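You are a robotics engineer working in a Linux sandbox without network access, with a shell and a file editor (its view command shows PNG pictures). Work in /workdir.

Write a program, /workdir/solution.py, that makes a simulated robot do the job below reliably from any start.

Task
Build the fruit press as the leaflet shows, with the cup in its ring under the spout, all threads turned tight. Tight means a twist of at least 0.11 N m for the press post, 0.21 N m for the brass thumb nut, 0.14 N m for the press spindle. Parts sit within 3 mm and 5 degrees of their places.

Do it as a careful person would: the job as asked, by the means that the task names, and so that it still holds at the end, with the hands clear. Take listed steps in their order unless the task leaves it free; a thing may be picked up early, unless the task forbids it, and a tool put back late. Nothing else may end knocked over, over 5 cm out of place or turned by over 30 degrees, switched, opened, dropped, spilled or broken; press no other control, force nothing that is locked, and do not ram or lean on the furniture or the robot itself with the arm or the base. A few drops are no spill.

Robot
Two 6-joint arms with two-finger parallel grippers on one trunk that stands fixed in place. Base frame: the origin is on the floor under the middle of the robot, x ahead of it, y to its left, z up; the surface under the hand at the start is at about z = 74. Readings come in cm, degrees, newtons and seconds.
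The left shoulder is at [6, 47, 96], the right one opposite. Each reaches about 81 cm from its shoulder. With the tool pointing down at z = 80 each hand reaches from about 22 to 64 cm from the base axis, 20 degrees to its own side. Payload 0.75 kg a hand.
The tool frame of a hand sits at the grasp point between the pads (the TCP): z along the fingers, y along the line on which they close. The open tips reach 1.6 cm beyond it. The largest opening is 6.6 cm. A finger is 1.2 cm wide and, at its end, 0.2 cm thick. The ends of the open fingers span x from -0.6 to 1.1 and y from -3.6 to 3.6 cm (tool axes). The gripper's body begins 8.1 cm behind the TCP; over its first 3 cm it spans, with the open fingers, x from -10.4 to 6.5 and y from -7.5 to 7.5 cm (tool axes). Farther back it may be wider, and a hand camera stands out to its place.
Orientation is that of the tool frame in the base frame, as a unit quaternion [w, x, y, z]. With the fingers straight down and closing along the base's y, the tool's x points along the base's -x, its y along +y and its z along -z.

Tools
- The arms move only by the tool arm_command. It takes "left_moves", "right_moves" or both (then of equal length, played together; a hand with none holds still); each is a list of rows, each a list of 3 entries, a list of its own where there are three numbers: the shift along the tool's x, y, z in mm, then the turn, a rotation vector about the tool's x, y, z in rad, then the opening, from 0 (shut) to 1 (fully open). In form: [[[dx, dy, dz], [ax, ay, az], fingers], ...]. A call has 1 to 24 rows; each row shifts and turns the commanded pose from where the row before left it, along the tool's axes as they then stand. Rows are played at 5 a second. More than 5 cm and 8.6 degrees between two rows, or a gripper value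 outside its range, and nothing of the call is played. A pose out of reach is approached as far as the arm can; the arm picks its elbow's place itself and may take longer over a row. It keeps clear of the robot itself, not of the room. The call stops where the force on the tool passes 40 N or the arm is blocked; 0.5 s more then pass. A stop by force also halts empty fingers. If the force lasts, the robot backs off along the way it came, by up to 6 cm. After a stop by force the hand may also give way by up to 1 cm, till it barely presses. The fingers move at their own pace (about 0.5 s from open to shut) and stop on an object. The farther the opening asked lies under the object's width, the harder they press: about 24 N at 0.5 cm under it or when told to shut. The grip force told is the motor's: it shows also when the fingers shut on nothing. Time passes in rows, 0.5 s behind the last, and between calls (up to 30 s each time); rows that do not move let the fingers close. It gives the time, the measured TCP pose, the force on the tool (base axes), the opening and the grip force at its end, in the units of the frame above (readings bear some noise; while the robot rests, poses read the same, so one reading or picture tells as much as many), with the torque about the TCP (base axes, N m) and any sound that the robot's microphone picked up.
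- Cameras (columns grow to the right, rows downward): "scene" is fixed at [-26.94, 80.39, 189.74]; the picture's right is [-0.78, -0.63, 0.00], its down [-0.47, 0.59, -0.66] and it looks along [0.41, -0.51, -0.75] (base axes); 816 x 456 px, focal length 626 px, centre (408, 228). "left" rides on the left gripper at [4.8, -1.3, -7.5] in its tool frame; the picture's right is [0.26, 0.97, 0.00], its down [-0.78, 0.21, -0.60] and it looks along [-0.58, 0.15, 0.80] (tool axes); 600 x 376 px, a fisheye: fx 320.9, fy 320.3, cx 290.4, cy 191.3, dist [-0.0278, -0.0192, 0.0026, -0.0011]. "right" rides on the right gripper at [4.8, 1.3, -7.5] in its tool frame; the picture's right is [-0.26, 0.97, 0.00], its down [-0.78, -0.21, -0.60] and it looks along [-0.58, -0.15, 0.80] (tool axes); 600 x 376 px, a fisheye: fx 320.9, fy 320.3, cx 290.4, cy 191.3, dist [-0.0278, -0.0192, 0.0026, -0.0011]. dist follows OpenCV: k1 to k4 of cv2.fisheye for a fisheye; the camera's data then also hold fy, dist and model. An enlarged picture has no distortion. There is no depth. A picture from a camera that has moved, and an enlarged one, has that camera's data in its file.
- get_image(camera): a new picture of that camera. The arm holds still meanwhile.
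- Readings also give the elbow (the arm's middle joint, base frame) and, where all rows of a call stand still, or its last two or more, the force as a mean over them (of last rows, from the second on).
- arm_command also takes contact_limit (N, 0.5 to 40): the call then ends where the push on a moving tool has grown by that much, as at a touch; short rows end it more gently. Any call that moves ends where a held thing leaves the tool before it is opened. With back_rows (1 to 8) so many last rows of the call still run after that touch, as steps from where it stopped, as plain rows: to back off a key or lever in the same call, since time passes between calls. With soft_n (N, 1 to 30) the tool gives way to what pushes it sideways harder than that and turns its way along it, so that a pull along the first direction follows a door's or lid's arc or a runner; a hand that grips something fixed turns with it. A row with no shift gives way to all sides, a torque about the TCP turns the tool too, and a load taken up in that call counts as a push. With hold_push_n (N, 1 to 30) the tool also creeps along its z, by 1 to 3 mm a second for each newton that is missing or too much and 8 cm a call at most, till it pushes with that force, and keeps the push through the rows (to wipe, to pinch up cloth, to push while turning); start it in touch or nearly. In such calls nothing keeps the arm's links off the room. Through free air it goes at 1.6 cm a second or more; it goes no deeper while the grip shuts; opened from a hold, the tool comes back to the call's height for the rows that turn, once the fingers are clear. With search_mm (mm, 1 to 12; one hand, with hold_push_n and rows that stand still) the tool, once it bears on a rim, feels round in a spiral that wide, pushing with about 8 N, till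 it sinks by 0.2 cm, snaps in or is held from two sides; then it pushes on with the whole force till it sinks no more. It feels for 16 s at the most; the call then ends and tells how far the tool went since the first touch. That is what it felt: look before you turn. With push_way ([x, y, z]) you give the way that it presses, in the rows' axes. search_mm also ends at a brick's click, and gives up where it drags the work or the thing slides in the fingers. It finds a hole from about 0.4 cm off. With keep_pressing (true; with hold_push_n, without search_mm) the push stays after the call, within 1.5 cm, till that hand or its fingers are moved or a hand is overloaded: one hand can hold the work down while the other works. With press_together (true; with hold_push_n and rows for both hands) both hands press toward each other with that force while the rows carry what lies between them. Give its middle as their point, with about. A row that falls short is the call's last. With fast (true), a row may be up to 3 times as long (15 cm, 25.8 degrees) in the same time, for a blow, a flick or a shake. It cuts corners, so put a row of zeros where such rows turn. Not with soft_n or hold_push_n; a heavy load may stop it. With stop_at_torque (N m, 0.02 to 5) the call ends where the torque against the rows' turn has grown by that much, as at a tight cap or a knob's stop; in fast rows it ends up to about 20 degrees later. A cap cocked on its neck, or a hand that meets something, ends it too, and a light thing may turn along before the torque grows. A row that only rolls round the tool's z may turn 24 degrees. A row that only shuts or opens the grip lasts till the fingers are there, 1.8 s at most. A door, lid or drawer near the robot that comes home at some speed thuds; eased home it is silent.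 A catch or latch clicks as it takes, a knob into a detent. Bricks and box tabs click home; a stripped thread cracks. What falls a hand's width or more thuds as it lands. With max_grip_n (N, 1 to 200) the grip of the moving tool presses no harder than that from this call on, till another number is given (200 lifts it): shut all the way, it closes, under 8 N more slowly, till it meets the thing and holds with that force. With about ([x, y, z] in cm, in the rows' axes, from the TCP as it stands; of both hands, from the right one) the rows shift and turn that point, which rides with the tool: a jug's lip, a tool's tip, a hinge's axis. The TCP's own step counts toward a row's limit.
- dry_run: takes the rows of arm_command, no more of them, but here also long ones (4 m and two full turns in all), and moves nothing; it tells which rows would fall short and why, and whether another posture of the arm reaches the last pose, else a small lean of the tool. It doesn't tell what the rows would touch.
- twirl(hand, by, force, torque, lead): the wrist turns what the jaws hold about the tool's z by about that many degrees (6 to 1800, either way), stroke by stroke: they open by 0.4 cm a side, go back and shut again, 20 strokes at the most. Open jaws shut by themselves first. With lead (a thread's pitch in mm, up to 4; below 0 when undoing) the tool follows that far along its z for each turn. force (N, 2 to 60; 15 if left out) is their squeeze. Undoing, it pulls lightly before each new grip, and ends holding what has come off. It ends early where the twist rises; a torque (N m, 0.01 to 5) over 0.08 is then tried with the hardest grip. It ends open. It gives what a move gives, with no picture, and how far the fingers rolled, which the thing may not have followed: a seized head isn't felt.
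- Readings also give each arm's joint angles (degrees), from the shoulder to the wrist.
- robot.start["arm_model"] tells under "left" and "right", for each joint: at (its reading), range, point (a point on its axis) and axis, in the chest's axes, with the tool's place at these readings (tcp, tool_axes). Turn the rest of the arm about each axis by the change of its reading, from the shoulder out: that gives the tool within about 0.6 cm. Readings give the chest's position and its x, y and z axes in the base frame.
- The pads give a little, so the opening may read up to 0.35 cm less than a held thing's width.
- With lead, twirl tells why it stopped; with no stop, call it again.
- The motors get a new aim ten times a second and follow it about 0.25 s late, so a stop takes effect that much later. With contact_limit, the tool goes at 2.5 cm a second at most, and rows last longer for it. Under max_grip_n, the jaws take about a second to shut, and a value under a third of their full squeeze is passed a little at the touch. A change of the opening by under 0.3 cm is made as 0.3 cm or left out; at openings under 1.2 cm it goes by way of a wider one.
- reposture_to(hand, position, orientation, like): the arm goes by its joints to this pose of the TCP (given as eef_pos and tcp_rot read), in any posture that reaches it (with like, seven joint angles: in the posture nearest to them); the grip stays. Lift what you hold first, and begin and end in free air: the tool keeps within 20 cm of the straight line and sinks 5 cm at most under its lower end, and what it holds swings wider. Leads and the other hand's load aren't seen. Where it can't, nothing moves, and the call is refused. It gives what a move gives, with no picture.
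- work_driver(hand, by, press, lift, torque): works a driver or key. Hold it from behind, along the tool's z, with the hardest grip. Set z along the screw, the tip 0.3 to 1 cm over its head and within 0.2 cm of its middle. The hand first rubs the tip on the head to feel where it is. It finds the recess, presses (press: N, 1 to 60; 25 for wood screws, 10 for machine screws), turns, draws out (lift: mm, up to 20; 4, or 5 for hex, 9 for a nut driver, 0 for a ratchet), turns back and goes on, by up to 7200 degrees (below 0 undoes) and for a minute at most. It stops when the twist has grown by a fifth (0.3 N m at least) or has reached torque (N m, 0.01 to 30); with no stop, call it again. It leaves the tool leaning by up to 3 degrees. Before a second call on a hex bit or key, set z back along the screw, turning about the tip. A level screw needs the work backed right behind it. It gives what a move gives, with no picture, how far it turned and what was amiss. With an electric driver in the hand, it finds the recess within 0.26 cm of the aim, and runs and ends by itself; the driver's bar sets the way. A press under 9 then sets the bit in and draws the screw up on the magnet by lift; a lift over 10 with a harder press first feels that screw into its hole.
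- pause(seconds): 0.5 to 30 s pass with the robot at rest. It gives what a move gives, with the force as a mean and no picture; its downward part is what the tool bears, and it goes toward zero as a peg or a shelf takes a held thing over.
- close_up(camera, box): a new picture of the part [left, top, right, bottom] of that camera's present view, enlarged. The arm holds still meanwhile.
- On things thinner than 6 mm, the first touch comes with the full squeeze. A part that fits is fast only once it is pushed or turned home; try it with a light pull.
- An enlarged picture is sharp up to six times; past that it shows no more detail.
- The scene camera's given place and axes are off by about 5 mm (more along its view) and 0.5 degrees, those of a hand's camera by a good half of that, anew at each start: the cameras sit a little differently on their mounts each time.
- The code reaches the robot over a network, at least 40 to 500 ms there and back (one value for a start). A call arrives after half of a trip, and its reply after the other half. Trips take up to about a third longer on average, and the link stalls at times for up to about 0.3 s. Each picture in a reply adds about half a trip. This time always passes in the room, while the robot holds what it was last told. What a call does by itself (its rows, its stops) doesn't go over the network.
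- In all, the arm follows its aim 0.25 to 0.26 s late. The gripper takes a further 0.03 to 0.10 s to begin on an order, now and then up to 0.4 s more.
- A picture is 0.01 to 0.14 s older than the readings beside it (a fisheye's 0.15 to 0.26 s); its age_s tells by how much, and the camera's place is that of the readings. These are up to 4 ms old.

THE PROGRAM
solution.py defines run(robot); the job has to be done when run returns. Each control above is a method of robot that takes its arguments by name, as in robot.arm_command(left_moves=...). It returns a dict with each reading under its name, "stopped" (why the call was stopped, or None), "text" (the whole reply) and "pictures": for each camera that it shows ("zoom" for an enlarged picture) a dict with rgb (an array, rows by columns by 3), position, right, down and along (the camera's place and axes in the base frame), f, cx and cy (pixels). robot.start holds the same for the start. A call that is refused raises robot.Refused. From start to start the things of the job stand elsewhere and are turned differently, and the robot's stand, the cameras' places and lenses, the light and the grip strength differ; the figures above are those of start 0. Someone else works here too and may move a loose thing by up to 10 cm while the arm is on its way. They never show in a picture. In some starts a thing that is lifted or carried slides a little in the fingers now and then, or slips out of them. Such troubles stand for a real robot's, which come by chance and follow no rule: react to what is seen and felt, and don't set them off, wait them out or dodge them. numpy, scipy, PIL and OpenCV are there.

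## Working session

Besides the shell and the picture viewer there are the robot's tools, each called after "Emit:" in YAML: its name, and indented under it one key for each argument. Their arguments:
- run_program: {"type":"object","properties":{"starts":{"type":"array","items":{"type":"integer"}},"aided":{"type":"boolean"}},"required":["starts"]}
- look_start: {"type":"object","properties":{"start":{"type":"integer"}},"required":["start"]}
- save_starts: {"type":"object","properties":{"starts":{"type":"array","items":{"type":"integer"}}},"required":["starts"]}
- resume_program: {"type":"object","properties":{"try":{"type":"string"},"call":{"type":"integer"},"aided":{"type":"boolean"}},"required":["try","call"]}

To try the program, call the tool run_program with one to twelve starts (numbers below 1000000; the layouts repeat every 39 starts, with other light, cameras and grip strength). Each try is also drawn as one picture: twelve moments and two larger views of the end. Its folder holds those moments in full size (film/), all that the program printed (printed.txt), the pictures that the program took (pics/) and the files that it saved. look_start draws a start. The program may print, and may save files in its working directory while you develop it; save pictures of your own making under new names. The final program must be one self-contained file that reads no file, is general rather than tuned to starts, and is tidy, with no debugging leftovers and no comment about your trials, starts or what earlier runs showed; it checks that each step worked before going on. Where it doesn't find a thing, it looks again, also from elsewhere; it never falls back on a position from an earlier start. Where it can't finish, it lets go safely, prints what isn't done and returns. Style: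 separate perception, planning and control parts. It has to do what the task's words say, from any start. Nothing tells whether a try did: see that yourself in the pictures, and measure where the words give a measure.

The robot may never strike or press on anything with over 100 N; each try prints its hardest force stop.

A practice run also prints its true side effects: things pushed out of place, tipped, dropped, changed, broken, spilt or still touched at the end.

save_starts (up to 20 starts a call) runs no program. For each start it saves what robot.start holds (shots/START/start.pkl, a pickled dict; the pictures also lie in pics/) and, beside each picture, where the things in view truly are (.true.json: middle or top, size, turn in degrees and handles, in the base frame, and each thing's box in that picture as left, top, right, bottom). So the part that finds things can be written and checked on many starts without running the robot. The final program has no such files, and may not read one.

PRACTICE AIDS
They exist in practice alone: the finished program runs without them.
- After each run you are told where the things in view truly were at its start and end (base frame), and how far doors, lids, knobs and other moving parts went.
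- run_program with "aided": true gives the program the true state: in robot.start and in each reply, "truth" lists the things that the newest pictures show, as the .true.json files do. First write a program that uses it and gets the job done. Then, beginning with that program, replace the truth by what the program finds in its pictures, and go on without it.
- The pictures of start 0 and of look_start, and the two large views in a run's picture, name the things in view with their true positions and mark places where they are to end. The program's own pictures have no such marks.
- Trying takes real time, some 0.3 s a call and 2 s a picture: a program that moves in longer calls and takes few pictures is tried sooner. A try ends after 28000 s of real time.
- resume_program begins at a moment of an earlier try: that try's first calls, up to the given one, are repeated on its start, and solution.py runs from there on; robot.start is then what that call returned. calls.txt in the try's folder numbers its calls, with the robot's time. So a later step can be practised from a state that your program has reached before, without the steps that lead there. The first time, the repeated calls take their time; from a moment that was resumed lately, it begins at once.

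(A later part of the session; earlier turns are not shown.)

```bash
cd /workdir; cat src/g_control.py
```

```text
# ======================================================================================================================
# Control
# ======================================================================================================================

JOINT_STIFFNESS = np.array([140, 140, 140, 17.5, 17.5, 17.5])


def tool_reading(reply, hand):
    w, *axis = reply[hand + "_tcp_rot"]
    return from_twist([*reply[hand + "_eef_pos"], *(np.array(axis) / norm(axis) * 2 * math.atan2(norm(axis), w))])


def joint_reading(reply, hand):
    """The joint readings, sharpened with the finer reading of the tool's pose."""
    joints = np.delete(reply[hand + "_joint angles"], 2).astype(float)
    weights = np.array([1 / 0.01] * 3 + [1 / 0.002] * 3)
    rates = DRAWN[hand].jacobian(joints) * weights[:, None]
    error = to_twist(inv(DRAWN[hand].tool(joints)) @ tool_reading(reply, hand)) * weights
    return joints + np.linalg.solve(rates.T @ rates + np.eye(6) / 0.1 ** 2, rates.T @ error)


def usual_trail(hand, joints, load=0.0):
    """By how much the joints trail their commands when falling (first row) and rising, through friction, the arm's
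    weight and that of a load (N)."""
    tools = DRAWN[hand].tool(joints + np.degrees(0.001) * np.eye(7, 6, -1))
    own, outer = ((heights[1:] - heights[0]) / 0.001 for heights in ((tools @ shift(z=z))[:, 2, 3] for z in (-10, 1)))
    friction = [0.16, 0.05, 0.31, 0.18, 0.18, 0.2] + np.abs(own) * [0, 0.015, 0.005, 0.009, 0, 0]
    return own * [0, 0.0224, 0.0141, 0.052, 0.03, 0] + load * outer / JOINT_STIFFNESS + np.outer([-1, 1], friction)


def resampled(path, stations, marks):
    return np.stack([np.interp(marks, stations, angles) for angles in path.T], 1)


class Slipped(Stuck):
    """A load has left the fingers, last seen at some pose."""

    def __init__(self, part, frame):
        super().__init__(f"the {part.name} has left the fingers")
        self.part, self.frame = part, frame


class Arm:
    """Moves one arm along joint paths.

    Friction makes each joint trail its command, so the command leads it by what it has trailed in that direction."""

    JUMP = np.array([0.13, 0.2, 0.25, 0.45, 0.33, 0.4])
    ROW_GRAIN = np.array([0.01] * 3 + [0.0001] * 3)

    def __init__(self, robot, chain, arms):
        self.robot, self.chain, self.hand, self.arms = robot, chain, chain.hand, arms
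        self.extra_trail, self.rising = np.zeros((2, 6)), np.zeros(6, int)
        self.opening = self.sent_opening = FULL_OPENING
        self.load = self.in_tool = self.load_width = self.stopped = None
        self.in_step, self.bias = False, np.eye(4)
        self.read(robot.start)
        self.sent = tool_reading(robot.start, self.hand)

    def read(self, reply):
        self.joints, self.width = joint_reading(reply, self.hand), reply[self.hand + "_gripper_width"]
        self.force, self.torque = (np.array(reply[self.hand + key]) for key in ("_wrist_force", "_ft_torque"))

    def _take(self, reply):
        """Takes in the readings of both arms, since one that rests still creeps and may lose its load."""
        self.stopped = reply.get("stopped")
        for arm in self.arms.values():
            arm.read(reply)
        for arm in self.arms.values():
            if arm.load and arm.width < arm.load_width - 0.6:
                slipped, arm.load = Slipped(arm.load, arm.load_pose), None
                raise slipped

    @property
    def tool(self):
        return self.chain.tool(self.joints)

    @property
    def eye(self):
        return self.chain.camera(self.joints)[:3, 3]

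    @property
    def solids(self):
        return self.chain.solids(self.joints, self.width)

    @property
    def load_pose(self):
        return self.tool @ self.in_tool

    @property
    def grip(self):
        return Grip(inv(self.in_tool), self.load_width, 0)

    @property
    def load_solids(self):
        return placed(self.load_pose, self.load.shape.solids) if self.load else []

    def _trail(self, joints):
        return usual_trail(self.hand, joints, self.load.shape.weight if self.load else 0) + self.extra_trail

    def get_in_step(self):
        """Rows are steps from the robot's commanded pose, which is only known after it was given in full."""
        command = self.joints + self._trail(self.joints).mean(0)
        tool = DRAWN[self.hand].tool(command)
        try:
            reply = self.robot.reposture_to(hand=self.hand, position=tool[:3, 3].tolist(), orientation=quaternion_of(tool),
                                            like=np.insert(command, 2, 0).tolist())
        except self.robot.Refused:
            return
        self.sent, self.in_step = tool, True
        self._take(reply)

    def _play(self, commands, **options):
        """Sends commanded joint angles as rows, after one that waits for the fingers if their opening is new."""
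        sent, rows = self.sent, []
        for tool in [sent] * (self.opening != self.sent_opening) + list(DRAWN[self.hand].tool(commands)):
            far, turned = gap_between(sent, tool)
            for pieces in range(1 + int(max(far / 4.9, turned / 8.5)), 0, -1):
                step = np.round(to_twist(inv(sent) @ tool) / pieces / self.ROW_GRAIN) * self.ROW_GRAIN
                sent = sent @ from_twist(step)
                rows.append(([(10 * step[:3]).tolist(), step[3:].tolist(), min(1.0, self.opening / FULL_OPENING)], sent))
        for first in range(0, len(rows), 24):
            moves, ends = zip(*rows[first:first + 24])
            reply = self.robot.arm_command(**{self.hand + "_moves": list(moves)}, **options)
            self.sent, self.sent_opening = ends[-1], self.opening
            if reply.get("stopped"):
                self.sent, self.in_step = tool_reading(reply, self.hand), False
            self._take(reply)
            if self.stopped:
                return

    @property
    def _command(self):
        command = DRAWN[self.hand].joints_for(self.sent)
        return self.joints if np.isnan(command).any() else self.joints + wrapped(command - self.joints)

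    def _commands(self, postures):
        """The commands that bring the joints to each posture in turn."""
        commands, reached = [self._command], self.joints.copy()
        for goal in postures:
            going = np.abs(goal - reached) > 0.15 * self.JUMP
            self.rising[going], reached[going] = (goal > reached)[going], goal[going]
            commands.append(np.where(going, reached + self._trail(reached)[self.rising, range(6)], commands[-1]))
        return np.array(commands[1:])

    def _learn(self, before):
        """Takes note of how far the joints trail after a move through free air."""
        surprise = self._command - self.joints - self._trail(self.joints)[self.rising, range(6)]
        slid = (2 * self.rising - 1) * (self.joints - before) > 0.8 * self.JUMP
        self.extra_trail[self.rising, range(6)] += 0.1 * surprise.clip(-1, 1) * slid

    def follow(self, path, pace=1.0, free=True, **options):
        """Runs along a joint path, starting and ending gently. Tells whether it got to the end."""
        pieces = 1 + int(np.abs(np.diff(path, axis=0)).max() / 6)
        path = resampled(path, np.arange(len(path)), np.linspace(0, len(path) - 1, (len(path) - 1) * pieces + 1))
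        far, turned = gap_between(*(self.chain.tool(part) for part in (path[:-1], path[1:])))
        run = np.r_[0, np.cumsum(np.max([far / 3.2, turned / 6.2, np.abs(np.diff(path, axis=0)).max(1) / 9], 0))] / pace
        legs = max(1, math.ceil(run[-1] / 19))
        ramp = np.ones(1)
        while ramp.sum() < run[-1] / legs:
            ramp = np.minimum(1, 0.3 * np.minimum(np.arange(len(ramp) + 1), np.arange(len(ramp), -1, -1)) + 0.3)
        for leg in range(legs):
            marks = (leg + np.cumsum(ramp) / ramp.sum()) * run[-1] / legs
            before = self.joints
            self._play(self._commands(resampled(path, run, marks)), **options)
            if self.stopped:
                return False
            if free and self.in_step:
                self._learn(before)
        return True

    def _postures(self, tools):
        postures = self.chain.joints_for(tools)
        if not joint_room(postures).min() > -4 or np.abs(np.diff([self.joints, *postures], axis=0)).max() > 90:
            raise Stuck(f"the way is out of the {self.hand} arm's reach")
        return postures

    def trace(self, tools, pace=0.4, free=True, **options):
        """Takes the tool through a series of poses."""
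        return self.follow(np.vstack([self.joints, self._postures(tools)]), pace, free, **options)

    def line(self, goal, pace=0.4, free=True, **options):
        far, turned = gap_between(self.tool, goal)
        return self.trace(between(self.tool, goal, np.linspace(0, 1, 2 + int(far + turned / 3))[1:]), pace, free, **options)

    def venture(self, tools, pace, free=True):
        """Takes the tool through a series of poses, as far as the joints allow."""
        path = np.vstack([self.joints, self.chain.joints_for(tools)])
        able = (joint_room(path) > min(0, joint_room(self.joints) - 0.5)) & (np.abs(path - self.joints).max(1) < 120)
        able = np.minimum.accumulate(able)
        if able.sum() > 1:
            self.follow(path[able], pace, free)

    def withdraw(self, distance, pace):
        """Draws the hand back along its fingers."""
        self.venture(self.tool @ shift(z=-np.linspace(0, distance, 11)[1:]), pace)

    def approach(self, goal, back, points, within, tries=6, loose=(0, 0, 0), sunk=np.inf):
        """Slides the tool to a goal from a shift back, till points that ride with it land within some distance of
        their places, not counting a loose direction, or have sunk so far against it. Tells how far off they are.

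        A sticking joint cannot creep, so each correction takes a new run-up."""
        loose, aim = np.array(loose, float), goal
        for attempt in range(tries):
            shares = [1, 1, 0.65, 0.3, 0] if attempt else [1, 0.65, 0.3, 0]
            self._play(self._commands(self._postures(pose(np.outer(shares, back)) @ aim)))
            short = loose @ (self.tool - goal)[:3, 3]
            landed = pose(-short * loose) @ self.tool
            misses = moved(landed, points) - moved(goal, points)
            off = norm(misses - np.outer(misses @ loose, loose), axis=1).max()
            note("approach", attempt, off=off, miss=(moved(self.tool, points) - moved(goal, points)).mean(0), force=self.force)
            if off < within or -short > sunk or self.stopped or attempt == tries - 1:
                break
            aim = aim @ from_twist(0.55 * to_twist(inv(landed) @ goal))
        self.bias = inv(goal) @ aim
        return off

    def relax(self):
        """Takes the push off whatever the tool leans on, leaving the joints where they are."""
        self._play((self.joints + self._trail(self.joints).mean(0))[None])

    def push(self, point, force):
        """Leans on something with a point of the tool, with about some force, by bending the soft joints."""
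        torques = (moved(self.chain.tool(self.joints + np.degrees(0.001) * np.eye(6)), point) - moved(self.tool, point)) @ force / 0.001
        trail = self._trail(self.joints)
        command = self.joints + trail.mean(0) + np.ptp(trail, axis=0) / 2 * np.tanh(torques / JOINT_STIFFNESS / 0.3)
        self._play(np.linspace(self._command, command + torques / JOINT_STIFFNESS, 5)[1:])

    def open_to(self, opening, **options):
        self.opening, self.sent_opening = opening, None
        self._play(np.zeros((0, 6)), **options)
```

```bash
cd /workdir; sed -n 1,290p src/h_job.py
```

```text
# ======================================================================================================================
# The job
# ======================================================================================================================

SHORT_STROKE, FIRM_TWIST, CRANK_PUSH = 35, 0.24, 17.0

# Rounds of the first look: where, from the press, each hand's camera looks on its own side, and where the scene's.
SURVEYS = [(((-12, 10), (14, 12), (14, 38), (-8, 46), (-6, 28)), ((28, -25),)),
           (((-14, 22), (4, 18), (22, 26), (6, 52), (-14, 56)), ((0, -42), (0, -10), (0, 22), (0, 50), (28, 10)))]


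class Job:
    def __init__(self, robot):
        start = robot.start
        self.robot = robot
        self.calibration = Calibration({hand: inv(tool_reading(start, hand)) @ Picture(start["pictures"][hand]).stated for hand in SIDES})
        self.arms = {}
        self.arms.update({hand: Arm(robot, chain, self.arms) for hand, chain in self.calibration.chains.items()})
        self.world = World(self.calibration)
        self.eyes = Eyes(robot, self.world, self.arms)

    def other(self, arm):
        return self.arms[other_hand(arm.hand)]

    def space(self, arm, opening=None, without=()):
        """The room that an arm has as things stand."""
        other, load = self.other(arm), arm.load and placed(arm.in_tool, arm.load.shape.solids)
        solids = self.world.obstacles(without) + other.solids + other.load_solids
        return Space(arm.chain, solids, max(arm.width, arm.opening) if opening is None else opening, load)

    def make_room(self, arm, postures):
        """Parks the other arm if it is in the way of some postures."""
        other = self.other(arm)
        if not other.load and Space(arm.chain, other.solids).clearance(postures).min() < 3:
            self.park(other)

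    def route(self, arm, joints, margin):
        """A free way to a posture, if possible one that keeps the load upright; or None."""
        space = self.space(arm)
        path = space.route(arm.joints, joints, margin, arm.in_tool[:3, 2]) if arm.load else None
        return space.route(arm.joints, joints, margin) if path is None else path

    def go(self, arm, joints, margin=2.5):
        """Takes an arm to a posture on a free way."""
        if np.isnan(joints).any():
            raise Stuck(f"the place is out of the {arm.hand} arm's reach")
        if np.abs(joints - arm.joints).max() < 0.01:
            return
        self.make_room(arm, joints[None])
        path = self.route(arm, joints, margin)
        if path is None and np.abs(joints - parking(arm.hand)).max() > 5:
            self.park(self.other(arm))
            path = self.route(arm, joints, margin)
        if path is None:
            raise Stuck(f"no free way for the {arm.hand} arm")
        if not arm.follow(path, 0.8 if arm.load else 1.0):
            raise Stuck(f"the {arm.hand} arm was stopped on its way")

    def park(self, arm):
        if np.abs(arm.joints - parking(arm.hand)).max() > 5:
            self.go(arm, parking(arm.hand))
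        if not arm.in_step:
            arm.get_in_step()

    def wake(self):
        """Brings both hands over the bench; one that starts by the wall or beyond it first climbs clear of it."""
        sure = self.eyes.overview(self.robot.start)
        for arm in self.arms.values():
            aside = arm.tool[1, 3] - self.world.press[1, 3]
            if aside > 45:
                if aside < 72 and arm.tool[2, 3] < WALL_TOP - 2:
                    arm.follow(np.linspace(arm.joints, arm.joints + [20, 0, 0, 0, 0, 0], 9), 0.5)
                arm.follow(way_up(arm.chain, arm.joints, WALL_TOP + 9), 0.5)
                arm.follow(np.linspace(arm.joints, np.where([1, 0, 0, 0, 0, 1], parking(arm.hand), arm.joints), 30))
            arm.follow(np.linspace(arm.joints, parking(arm.hand), 30))
            arm.get_in_step()
        if not sure:
            self.eyes.overview(self.robot.get_image(camera="scene"))

    def calibrate(self, arm):
        """Looks at the press from postures that differ as much as they can."""
        hand, calibration = arm.hand, self.calibration
        tried = [arm.joints]
        while len(tried) < 15:
            count = sum(sighting.hand == hand for sighting in calibration.sightings)
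            if count >= 7:
                return
            margin = 5.0 if count < 2 else 3.0
            postures, far = viewpoints(self.space(arm), moved(calibration.press, (-2, 0, 5)), (26, 32, 40), margin)
            novelty = norm((postures[:, None] - tried) * [2, 1.5, 1, 0.7, 1, 0.5], axis=2).min(1)
            downward = -arm.chain.tool(postures)[:, 2, 2]
            merit = np.minimum(novelty, 40 + 30 * count) - far - 0.12 * np.abs(postures - arm.joints).max(1)
            tried.append(postures[(merit + 100 * downward / (1 + count)).argmax()])
            self.go(arm, tried[-1], margin)
            self.eyes.sight_press(hand)
        raise Stuck(f"the {hand} camera does not find the press")

    def look_at(self, arm, target, distances, avoid=()):
        """Moves a camera to look down at a point, if it can from a place that differs from those to avoid."""
        postures, far = viewpoints(self.space(arm), target, distances)
        if len(postures):
            tools = arm.chain.tool(postures)
            merit = -150 * tools[:, 2, 2] - far - 0.15 * np.abs(postures - arm.joints).max(1)
            for place in avoid:
                merit -= 6 * (15 - norm((tools @ arm.chain.mount)[:, :3, 3] - place, axis=1)).clip(0)
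            self.go(arm, postures[merit.argmax()])
        return len(postures) > 0

    def survey(self):
        """Calibrates both arms and finds all parts; for those that do not show at once, it looks from other places."""
        world, pictures = self.world, []
        for arm in self.arms.values():
            self.calibrate(arm)
            self.park(arm)
        self.eyes.align_scene()
        for spots, overlooked in SURVEYS:
            for arm in self.arms.values():
                for x, y in spots:
                    if self.look_at(arm, moved(world.press, (x, y * SIDES[arm.hand], 2)), (40, 46)):
                        pictures.append(self.eyes.scan(arm.hand))
                self.park(arm)
            pictures += [self.eyes.overlook(moved(world.press, (x, y, 0)), 20) for x, y in overlooked]
            for part in world.loose:
                if part.pose is None:
                    world.put(part, self.eyes.search(part, pictures))
            unseen = [part for part in world.loose if part.pose is None and part is not world.leaflet]
            self.pictures = pictures
            if not unseen:
                world.surveyed = True
                return
        raise Stuck(f"the {unseen[0].name} is not found")

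    def lost(self, part, sign):
        """Takes note that a part is not where it was thought to be, and gives the trouble to raise."""
        self.world.lose(part, part.pose)
        return Stuck(f"the {part.name} has to be found again: {sign}")

    def find(self, part, target):
        """Looks for a missing part from several places: first about where it was last seen, then all over the bench."""
        world, near, pictures = self.world, moved(part.last_seen, part.shape.middle), []
        guesses = [frame for frame in (part.last_seen, part.taken_at, world.press @ target.seats[0], world.press @ target.home)
                   if frame is not None and norm(frame[:2, 3] - near[:2]) < 8]
        all_over = [moved(world.press, (x, y * side, 0)) for side in (1, -1) for x, y in SURVEYS[0][0]]
        for spots, about in (([near] * 2, near), ([near], near), (all_over, None)):
            for x, y, _ in spots:
                spot = np.array([x, y, TABLE + 2])
                arm = min(self.arms.values(), key=lambda arm: norm(arm.chain.stand[:3, 3] - spot))
                if self.look_at(arm, spot, (36, 42), [picture.camera[:3, 3] for picture in pictures]):
                    pictures.append(self.eyes.scan(arm.hand))
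            seen = self.eyes.search(part, pictures, about, guesses) if pictures else None
            if seen is not None:
                part.last_seen = None
                world.settle(part, seen, target)
                return
        raise Stuck(f"the {part.name} is not found")

    def study(self, part):
        """Measures from two places close by how a part lies on its side, as it may lean on something."""
        middle, pictures = moved(part.pose, part.shape.middle), []
        arm = min(self.arms.values(), key=lambda arm: norm(arm.chain.stand[:3, 3] - middle))
        for _ in range(2):
            if self.look_at(arm, middle, (17, 20, 24), [picture.camera[:3, 3] for picture in pictures]):
                pictures.append(self.eyes.photograph(arm.hand, moved(part.pose, part.shape.corners), 0.1, [part]))
        for shifts, degrees in ((0.7, 7), (0.3, 4)):
            seen = self.eyes.measure(part, pictures, part.pose, [spread_about(part.pose, pose(middle), shifts, degrees)])
            if seen is None:
                raise self.lost(part, "it no longer lies where it did")
            part.pose = seen

    def close_on(self, arm, part, frame, grip):
        """From a little way back, shuts the fingers on a part that has some pose. Tells whether they hold it."""
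        goal = frame @ grip.tool
        arm.line(goal @ shift(z=-1.8), 0.5)
        arm.approach(goal, -1.2 * goal[:3, 2], [(PAD_MIDDLE, 0, 1.0)], 0.2, 4)
        if arm.stopped:
            return False
        error = to_twist(inv(goal) @ arm.tool)
        arm.open_to(0)
        note("closed", part.name, width=arm.width, wanted=grip.width, error=error * [1, 1, 1, 57, 57, 57], grip=self.robot.last[arm.hand + "_gripper_force"])
        if not -0.45 < arm.width - grip.width < 0.25:
            return False
        arm.load, arm.load_width, arm.in_tool = part, arm.width, inv(grip.tool @ from_twist(error * [1, 0, 1, 0, 1, 0]))
        return True

    def let_go(self, arm):
        arm.load = None
        if not arm.opening:
            arm.open_to(opening_for(arm.width + 0.1, RELEASE_GAP))
        arm.withdraw(2, 0.25)
        arm.withdraw(3, 0.5)

    def lift(self, arm, way):
        """Lifts a load out of its seat. Tells whether it came; one that binds is eased and then pulled straight up."""
        start = arm.tool
        for attempt in range(3):
            if attempt:
                arm.relax()
                arm.push((PAD_MIDDLE, 0, 1.0), (2 + 2 * attempt) * UP)
            arm.line(pose(way) @ start, 0.3, free=False)
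            note("lifted", rise=(arm.tool - start)[:3, 3], force=arm.force)
            if (arm.tool - start)[2, 3] > way[2] - 1.2:
                return True
        arm.line(start, 0.3, free=False)
        return False

    def pick_up(self, parts, target):
        """Takes one of some like parts. Gives the arm that holds it."""
        world = self.world
        if lean_of(parts[0].pose) > 20:
            self.study(parts[0])
        cost, hand, part, variant, grip = plan_pick(world, parts, target)
        if not np.isfinite(cost):
            raise Stuck(f"no hand can grip the {part.name}")
        note("pick", part.name, hand, cost=cost, width=grip.width, at=moved(grip.tool, (PAD_MIDDLE, 0, 1)), tilt=180 - lean_of(part.pose @ variant @ grip.tool))
        arm = self.arms[hand]
        arm.opening = opening_for(grip.width, TAKING_GAP)
        self.go(arm, arm.chain.joints_for(part.pose @ variant @ grip.tool @ shift(z=-5)))
        if not self.eyes.locate(hand, part):
            raise self.lost(part, "it is no longer where it was")
        if not self.close_on(arm, part, part.pose @ variant, grip):
            raise self.lost(part, "the fingers missed it")
        part.taken_at, in_press = part.pose, inv(world.press) @ part.pose
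        world.take_out(part, None)
        by_seat = norm((in_press - target.seats[0])[:3, 3]) < 2.5
        if not self.lift(arm, world.press[:3, :3] @ target.way_out(in_press) if by_seat else LIFT * UP):
            part.pose = arm.load_pose
            self.let_go(arm)
            raise Stuck(f"the {part.name} binds in its seat")
        return arm

    def hand_over(self, giver, target):
        """Passes a load to the other hand. Tells whether there is a way to do that."""
        taker, part, world = self.other(giver), giver.load, self.world
        costs = putting_costs(taker.chain, world.obstacles(), part.shape, part.shape.grips, target.within(world.press)).min((1, 2))
        met = meeting(giver.chain, taker.chain, giver.grip, part.shape, np.where(costs < AWKWARD - 1, costs, np.inf), world.obstacles())
        if not met:
            return False
        _, posture, grip = met
        note("hand over", part.name, cost=met[0], at=moved(grip.tool, (PAD_MIDDLE, 0, 1)))
        self.go(giver, posture)
        self.eyes.measure_load(giver, [self.eyes.photograph(giver.hand, moved(giver.load_pose, part.shape.corners))])
        taker.opening = opening_for(grip.width, TAKING_GAP)
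        self.go(taker, taker.chain.joints_for(giver.load_pose @ grip.tool @ shift(z=-5)))
        seen = self.eyes.locate_load(taker, giver)
        if seen is None or not self.close_on(taker, part, seen, grip):
            raise Stuck(f"the {taker.hand} hand does not get hold of the {part.name}")
        self.let_go(giver)
        self.park(giver)
        return True

    def set_down(self, arm, target=None):
        """Puts a load on a free spot, from where a target can be served if one is given."""
        part = arm.load
        spot = plan_rest(self.world, arm.chain, part, arm.grip, target)
        if spot is None:
            raise Stuck(f"there is no place to set the {part.name} down")
        note("set down", part.name, at=(inv(self.world.press) @ spot)[:3, 3])
        self.go(arm, arm.chain.joints_for(shift(z=LIFT) @ spot @ inv(arm.in_tool)))
        arm.line(shift(z=-0.4) @ spot @ inv(arm.in_tool), 0.25, free=False)
        arm.relax()
        part.pose = pose((*arm.load_pose[:2, 3], spot[2, 3]), spot[:3, :3])
        self.let_go(arm)

    def choose_seat(self, arm, target):
        """The seat at which a hand can best let go of its load, turning the load's frame to suit; or None."""
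        shape, world = arm.load.shape, self.world
        costs = putting_costs(arm.chain, world.obstacles(), shape, [arm.grip], target.within(world.press))[0]
        seat, way = np.unravel_index(costs.argmin(), costs.shape)
        note("seat", target.name, cost=costs.min(), seat=seat)
        if costs.min() > AWKWARD:
            return None
        arm.in_tool = arm.in_tool @ inv(shape.symmetries[way])
        return target.seats[seat]

    def attend(self, arm, joints, frame, shape, avoid=()):
        """Before a hand goes to a posture, brings the other one's camera to watch a part that will then have a pose."""
        other, world = self.other(arm), self.world
        coming = arm.chain.solids(joints, arm.width)
        points = moved(frame, shape.corners + (shape.middle - shape.corners) * [0, 0, 0.1])
        points = np.vstack([points, *[points[points[:, 2] < points[:, 2].mean()]] * 2])
        space = Space(other.chain, world.obstacles() + arm.solids + arm.load_solids + coming + placed(frame, shape.solids))
        posture = side_view(space, other.joints, points, world.part_solids() + coming, arm.chain.camera(joints)[:3, 3],
                            arm.chain.tool(joints)[:3, 1], avoid)
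        if posture is not None:
            self.go(other, posture)

    def look_at_seat(self, shape, *frames):
        points = np.vstack([moved(frame, shape.corners) for frame in frames])
        return [self.eyes.at_press(hand, points) for hand in SIDES]
```

```bash
cd /workdir; sed -n 290,560p src/h_job.py
```

```text
    def aim(self, arm, target, seat, avoid):
        """Brings a load to hover by its seat and measures it from two sides. Tells whether it hangs about as thought."""
        shape, press, thought = arm.load.shape, self.world.press, arm.in_tool
        hover = press @ pose(target.way_out(seat)) @ seat
        posture = arm.chain.joints_for(hover @ inv(thought))
        self.attend(arm, posture, hover, shape, avoid)
        self.go(arm, posture)
        seen = self.eyes.measure_load(arm, self.look_at_seat(shape, arm.load_pose, press @ seat))
        return seen and gap_between(thought, arm.in_tool)[1] < 7

    def put_in(self, arm, target, seat):
        """Feeds a load into its seat. Tells whether it went in; if not, it is drawn out again."""
        press, corners, floor = self.world.press, arm.load.shape.corners, seat[2, 3]

        def tool_at(height):
            return press @ shift(z=height - floor) @ seat @ inv(arm.in_tool)

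        def height():
            return (inv(press) @ arm.load_pose)[2, 3]

        lead = seat @ standing(0, 0, -0.3, -np.linspace(0, target.lead_in, 10)[1:])
        if target.lead_in:
            self.make_room(arm, arm.chain.joints_for(press @ lead @ inv(arm.in_tool)))
        if height() > target.mouth + 2:
            arm.line(tool_at(target.mouth + 1.1), 0.3)
        above = 0.3 if target.thread else 0.05
        foot = moved(arm.in_tool, corners[corners[:, 2] < 0.5])
        arm.approach(tool_at(target.mouth + above), 0.8 * UP, foot, target.play, loose=UP, sunk=above + 0.35)
        lag, entered = np.clip(height() - target.mouth - above, 0, 0.8), max(target.mouth - 0.3, (target.mouth + floor) / 2)
        for goal in (target.mouth - 0.75, floor - 0.25, floor - 0.7):
            if goal < target.mouth - 0.7:
                arm.line(tool_at(goal - lag) @ arm.bias, 0.22, free=False)
                note("pushed", goal=goal - floor, lag=lag, at=to_twist(inv(press @ seat) @ arm.load_pose) * [1, 1, 1, 57, 57, 57], force=arm.force)
                if height() > entered or height() < floor + 0.15:
                    break
        if not target.seats[0][2, 3] - 0.35 < height() < min(floor + 0.3, entered):
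            arm.line(tool_at(target.mouth + target.hover[2]), 0.25, free=False)
            return False
        if target.lead_in:
            arm.venture(press @ shift(z=-lag) @ lead @ inv(arm.in_tool) @ arm.bias, 0.35, free=False)
            note("led in", at=to_twist(inv(press @ seat) @ arm.load_pose) * [1, 1, 1, 57, 57, 57], force=arm.force, torque=arm.torque)
        return True

    def slide_in(self, arm, target, seat):
        """Sets a load down short of its seat and slides it there. Tells whether it got there; if not, it is drawn back."""
        press = self.world.press
        goal, back = press @ shift(z=-0.1) @ seat @ inv(arm.in_tool), press[:3, :3] @ (target.hover * [1, 1, 0])
        arm.line(pose(back) @ goal, 0.25, free=False)
        arm.line(pose(back / 3) @ goal, 0.25, free=False)
        off = arm.approach(goal, back / 3, [arm.in_tool[:3, 3]], target.play, loose=UP)
        note("slid", at=to_twist(inv(self.world.press @ seat) @ arm.load_pose) * [1, 1, 1, 57, 57, 57], force=arm.force)
        if off > 0.2:
            arm.line(pose(back) @ goal, 0.25, free=False)
        return off <= 0.2

    def inspect(self, arm, part, doubt):
        """Measures a part that this hand has let go of in the press, and checks that it sits in its place."""
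        world, target = self.world, part.target
        for attempt in range(2):
            self.attend(arm, arm.joints, part.pose, part.shape, [self.other(arm).eye] * attempt)
            pictures = self.look_at_seat(part.shape, part.pose)
            seen = self.eyes.measure(part, pictures, world.press @ part.seat, [doubt, 9 * doubt])
            if seen is not None:
                note("placed", part.name, off=to_twist(inv(world.press @ part.seat) @ seen) * [1, 1, 1, 57, 57, 57], at=(inv(world.press) @ seen)[:3, 3], yaw=yaw_of(inv(world.press) @ seen))
            if seen is not None and (attempt or target.holds(part.shape, inv(world.press) @ seen)):
                world.settle(part, seen, target)
                if not part.target:
                    raise Stuck(f"the {part.name} does not sit in its place")
                return
        raise self.lost(part, "it is not seen in its place")

    def fit_part(self, shape, target):
        """Brings a part of some shape into its seat."""
        eyes = []
        for attempt in range(8):
            arm = next((arm for arm in self.arms.values() if arm.load), None) or self.pick_up(self.world.supply(shape), target)
            part, seat = arm.load, self.choose_seat(arm, target)
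            if seat is None or len(eyes) == 4:
                if len(eyes) == 4 or not self.hand_over(arm, target):
                    self.set_down(arm, target)
                eyes = []
            elif self.aim(arm, target, seat, eyes[attempt % 2:]) and (self.slide_in if target.hover[0] else self.put_in)(arm, target, seat):
                arm.relax()
                yaw = yaw_of(inv(self.world.press) @ arm.load_pose)
                self.world.build_in(part, standing(*seat[:3, 3], yaw) if target.thread else target.home, target)
                self.let_go(arm)
                self.inspect(arm, part, spread([0.1, 0.1, 0.3], [2, 2, 3]))
                return
            else:
                eyes.append(self.other(arm).eye)
        raise Stuck(f"the {target.name} does not go in")

    def stroke(self, arm, sweep, part, degrees, steps=1, **options):
        """Grips a part, turns it by up to some degrees, and swings back open.

        Gives the turn, and the greatest twist at the ends of the steps in which it was made."""
        thread, bearings = part.target.thread, sweep.bearings[:1 + round(degrees / 5)]
        frames = self.world.press @ part.seat @ shift(z=thread.pitch * (bearings - bearings[0]) / 360)
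        tools, twists = sweep.tools(frames, bearings), []
        arm.open_to(0)
        if not -0.45 < arm.width - thread.hold.width < 0.25:
            raise self.lost(part, "the fingers that were to turn it missed it")
        for piece in np.array_split(tools[1:], min(steps, len(tools) - 1)):
            through = arm.trace(piece, 1.3 if degrees > SHORT_STROKE else 0.7, free=False, **options)
            twists.append(arm.torque[2])
            if not through:
                break
        reached = gap_between(tools, arm.tool)[1].argmin()
        note("stroke", turned=bearings[0] - bearings[reached], width=arm.width, twist=np.array(twists), off=to_twist(inv(tools[reached]) @ arm.tool)[:3], true=tr(self.robot, 'press post' if thread is POST_THREAD else 'brass thumb nut'))
        arm.opening = opening_for(thread.hold.width, SWEEP_GAP)
        if not through or steps > 1:
            arm.open_to(arm.opening)
        if not through:
            arm.get_in_step()
        arm.trace(sweep.tools(frames[reached], bearings[reached::-1]), 1.3)
        return bearings[0] - bearings[reached], max(twists)

    def screw_home(self, part, target):
        """Turns a post or a nut, which sits on its thread, down till it is tight.

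        Long strokes take it most of the way. In short ones the fingers, which hold more than the twist that is asked
        for, slip on it without being thrown off. The last stroke goes in steps, to read the twist."""
        thread, world, home = target.thread, self.world, target.home
        ends = [world.press @ target.seats[0], world.press @ home]
        sweeps = [plan_sweep(arm.chain, world.obstacles([part]), ends, thread.hold) for arm in self.arms.values()]
        if not any(sweeps):
            raise Stuck(f"no hand can turn the {target.name}")
        sweep = max(sweep for sweep in sweeps if sweep)
        arm = self.arms[sweep.hand]
        note("sweep", sweep.hand, tilt=sweep.tilt, span=np.ptp(sweep.bearings))

        def seat_with(left):
            return home @ shift(z=thread.pitch * left / 360)

        for attempt in range(4):
            left = np.clip(360 * (part.seat[2, 3] - home[2, 3]) / thread.pitch, 0, 360 * thread.turns)
            long_strokes = attempt < 2 and left > 450
            self.make_room(arm, arm.chain.joints_for(sweep.tools(ends[0], sweep.bearings)))
            arm.opening = opening_for(thread.hold.width, SWEEP_GAP)
            world.build_in(part, seat_with(left), target)
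            first = sweep.tools(part.pose, sweep.bearings[0])
            self.go(arm, arm.chain.joints_for(first @ shift(z=-2)))
            arm.line(first, 0.4)
            due, twists = left - 240 if long_strokes else min(1.3 * left + 120, 700), [0, 0]
            while due > 20 and min(twists[-2:]) < FIRM_TWIST:
                if long_strokes:
                    turned, twist = self.stroke(arm, sweep, part, due, stop_at_torque=0.27)
                    due = due if turned > min(due, np.ptp(sweep.bearings)) - 30 else 0
                else:
                    turned, twist = self.stroke(arm, sweep, part, SHORT_STROKE)
                due, left, twists = due - max(turned, 20), max(0, left - turned), twists + [twist]
                world.build_in(part, seat_with(left), target)
            twist = 0 if long_strokes else self.stroke(arm, sweep, part, SHORT_STROKE, 7)[1]
            self.let_go(arm)
            self.inspect(arm, part, spread([0.03, 0.03, 0.3], [0.2, 0.2, 2]))
            if part.seat[2, 3] - home[2, 3] < 0.06 and twist > 1.25 * thread.twist:
                return
        raise Stuck(f"the {target.name} does not get tight")

    def lean_on(self, arm, crank, foot, lag):
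        """Pushes ever harder on a bar that lags by some degrees. Tells whether it stands firm."""
        start, angle = arm.tool, crank.angle_of(arm.tool, foot)
        for beyond in np.arange(math.radians(lag) * crank.RADIUS + 0.3, 3.5, 0.35):
            if -arm.force @ crank.way_at(angle) > CRANK_PUSH or arm.stopped or crank.angle_of(arm.tool, foot) > angle + 25:
                break
            arm.line(pose(beyond * (crank.way_at(angle) - 0.1 * UP)) @ start, 0.35, free=False)
            note("lean", beyond=beyond, went=crank.angle_of(arm.tool, foot) - angle, up=(arm.tool - start)[2, 3], F=-arm.force @ crank.way_at(angle), force=arm.force, radius=norm((moved(arm.tool, crank.finger) - foot)[:2]))
        firm = -arm.force @ crank.way_at(angle) > CRANK_PUSH
        arm.relax()
        return firm

    def push_round(self, arm, crank, foot, start, step):
        """Makes one stroke of a crank, in steps of some degrees. Tells whether the bar has stood firm."""
        for angle in np.arange(start, crank.span, step):
            goal = min(angle + step, crank.span)
            arm.trace(crank.tools(foot, np.linspace(angle, goal, 4)[1:]), 0.35, free=False)
            reached = crank.angle_of(arm.tool, foot)
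            note("push", angle=int(reached), lag=goal - reached, up=(arm.tool - crank.tools(foot, goal))[2, 3], F=-arm.force @ crank.way_at(reached))
            if goal - reached > 16 or -arm.force @ crank.way_at(reached) > CRANK_PUSH or arm.stopped:
                return self.lean_on(arm, crank, foot, goal - reached)
        return False

    def crank_home(self, part, target):
        """Pushes the spindle's bar round, half a turn at a time, till the spindle bears hard on the ram."""
        world, pitch = self.world, target.thread.pitch
        ends = [(world.press @ seat)[:3, 3] for seat in (target.seats[0], target.home)]
        cranks = [plan_crank(arm.chain, world.obstacles([part]), *ends) for arm in self.arms.values()]
        if not any(cranks):
            raise Stuck(f"no hand can turn the {target.name}")
        crank = max(crank for crank in cranks if crank)
        arm = self.arms[crank.hand]
        note("crank", crank)
        for _ in range(2 * target.thread.turns + 6):
            arm.opening, foot = 0, part.pose[:3, 3]
            start = crank.entry(arm.chain, part.pose)[0]
            bar = start + (crank.first - yaw_of(part.pose) - start) % 180
            self.make_room(arm, arm.chain.joints_for(crank.tools(foot, np.linspace(start, crank.span, 6))))
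            self.go(arm, arm.chain.joints_for(crank.HOP @ crank.tools(foot, start)), 1.0)
            arm.line(crank.tools(foot, start), 0.4, free=False)
            firm = self.push_round(arm, crank, foot, start, 10 if part.seat[2, 3] < target.home[2, 3] + 0.5 else 30)
            reached = crank.angle_of(arm.tool, foot)
            if not arm.in_step:
                arm.get_in_step()
            arm.line(crank.tools(foot, reached - 8), 0.35, free=False)
            arm.line(crank.HOP @ crank.tools(foot, reached - 8), 0.4)
            turned = max(0, reached + crank.AHEAD - bar)
            world.build_in(part, part.seat @ standing(0, 0, -pitch * turned / 360, -turned), target)
            self.inspect(arm, part, spread([0.05, 0.05, 0.12], [0.7, 0.7, 10]))
            if firm and part.seat[2, 3] < target.home[2, 3] + 0.3:
                arm.opening = FULL_OPENING / 2
                return
        raise Stuck(f"the {target.name} does not get tight")

    def install(self, shape, target):
        """Does one step of the leaflet, or what is left of it."""
        for part in self.world.missing:
            self.find(part, target)
        if not self.world.seated(target):
            self.fit_part(shape, target)
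        if target.thread:
            (self.screw_home if target.thread.hold else self.crank_home)(self.world.seated(target), target)

    def free_hands(self):
        """After some trouble, takes the push off both arms and draws empty hands back from what they are at."""
        for arm in self.arms.values():
            if not arm.in_step:
                arm.get_in_step()
            if not arm.load and (not arm.opening or self.space(arm).clearance(arm.joints[None])[0] < 1):
                arm.relax()
                self.let_go(arm)

    def persist(self, work, *details, attempts=6):
        """Does some work, and after each trouble gets the hands free and takes it up again."""
        for attempt in range(attempts):
            try:
                if attempt:
                    self.free_hands()
                return work(*details)
            except (Stuck, self.robot.Refused) as trouble:
                if isinstance(trouble, Slipped):
                    self.world.lose(trouble.part, trouble.frame)
                if attempt == attempts - 1:
                    raise Stuck(trouble) from trouble
                print(f"Trying again, since {trouble}.")
                note("trouble", trouble)

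    def stand_clear(self):
        """Sets down whatever a hand still holds and takes both hands away from the press."""
        for arm in self.arms.values():
            if arm.load:
                self.set_down(arm)
        for arm in self.arms.values():
            self.park(arm)


def run(robot):
    job, steps = Job(robot), list(STEPS)
    try:
        job.persist(job.wake, attempts=2)
        job.persist(job.survey, attempts=3)
        while steps:
            job.persist(job.install, *steps[0])
            steps.pop(0)
    except Stuck as trouble:
        print(f"Not done, since {trouble}: {', '.join(target.name for _, target in steps)}.")
    try:
        job.persist(job.stand_clear, attempts=3)
    except Stuck as trouble:
        print(f"The hands are not clear of the work, since {trouble}.")
```

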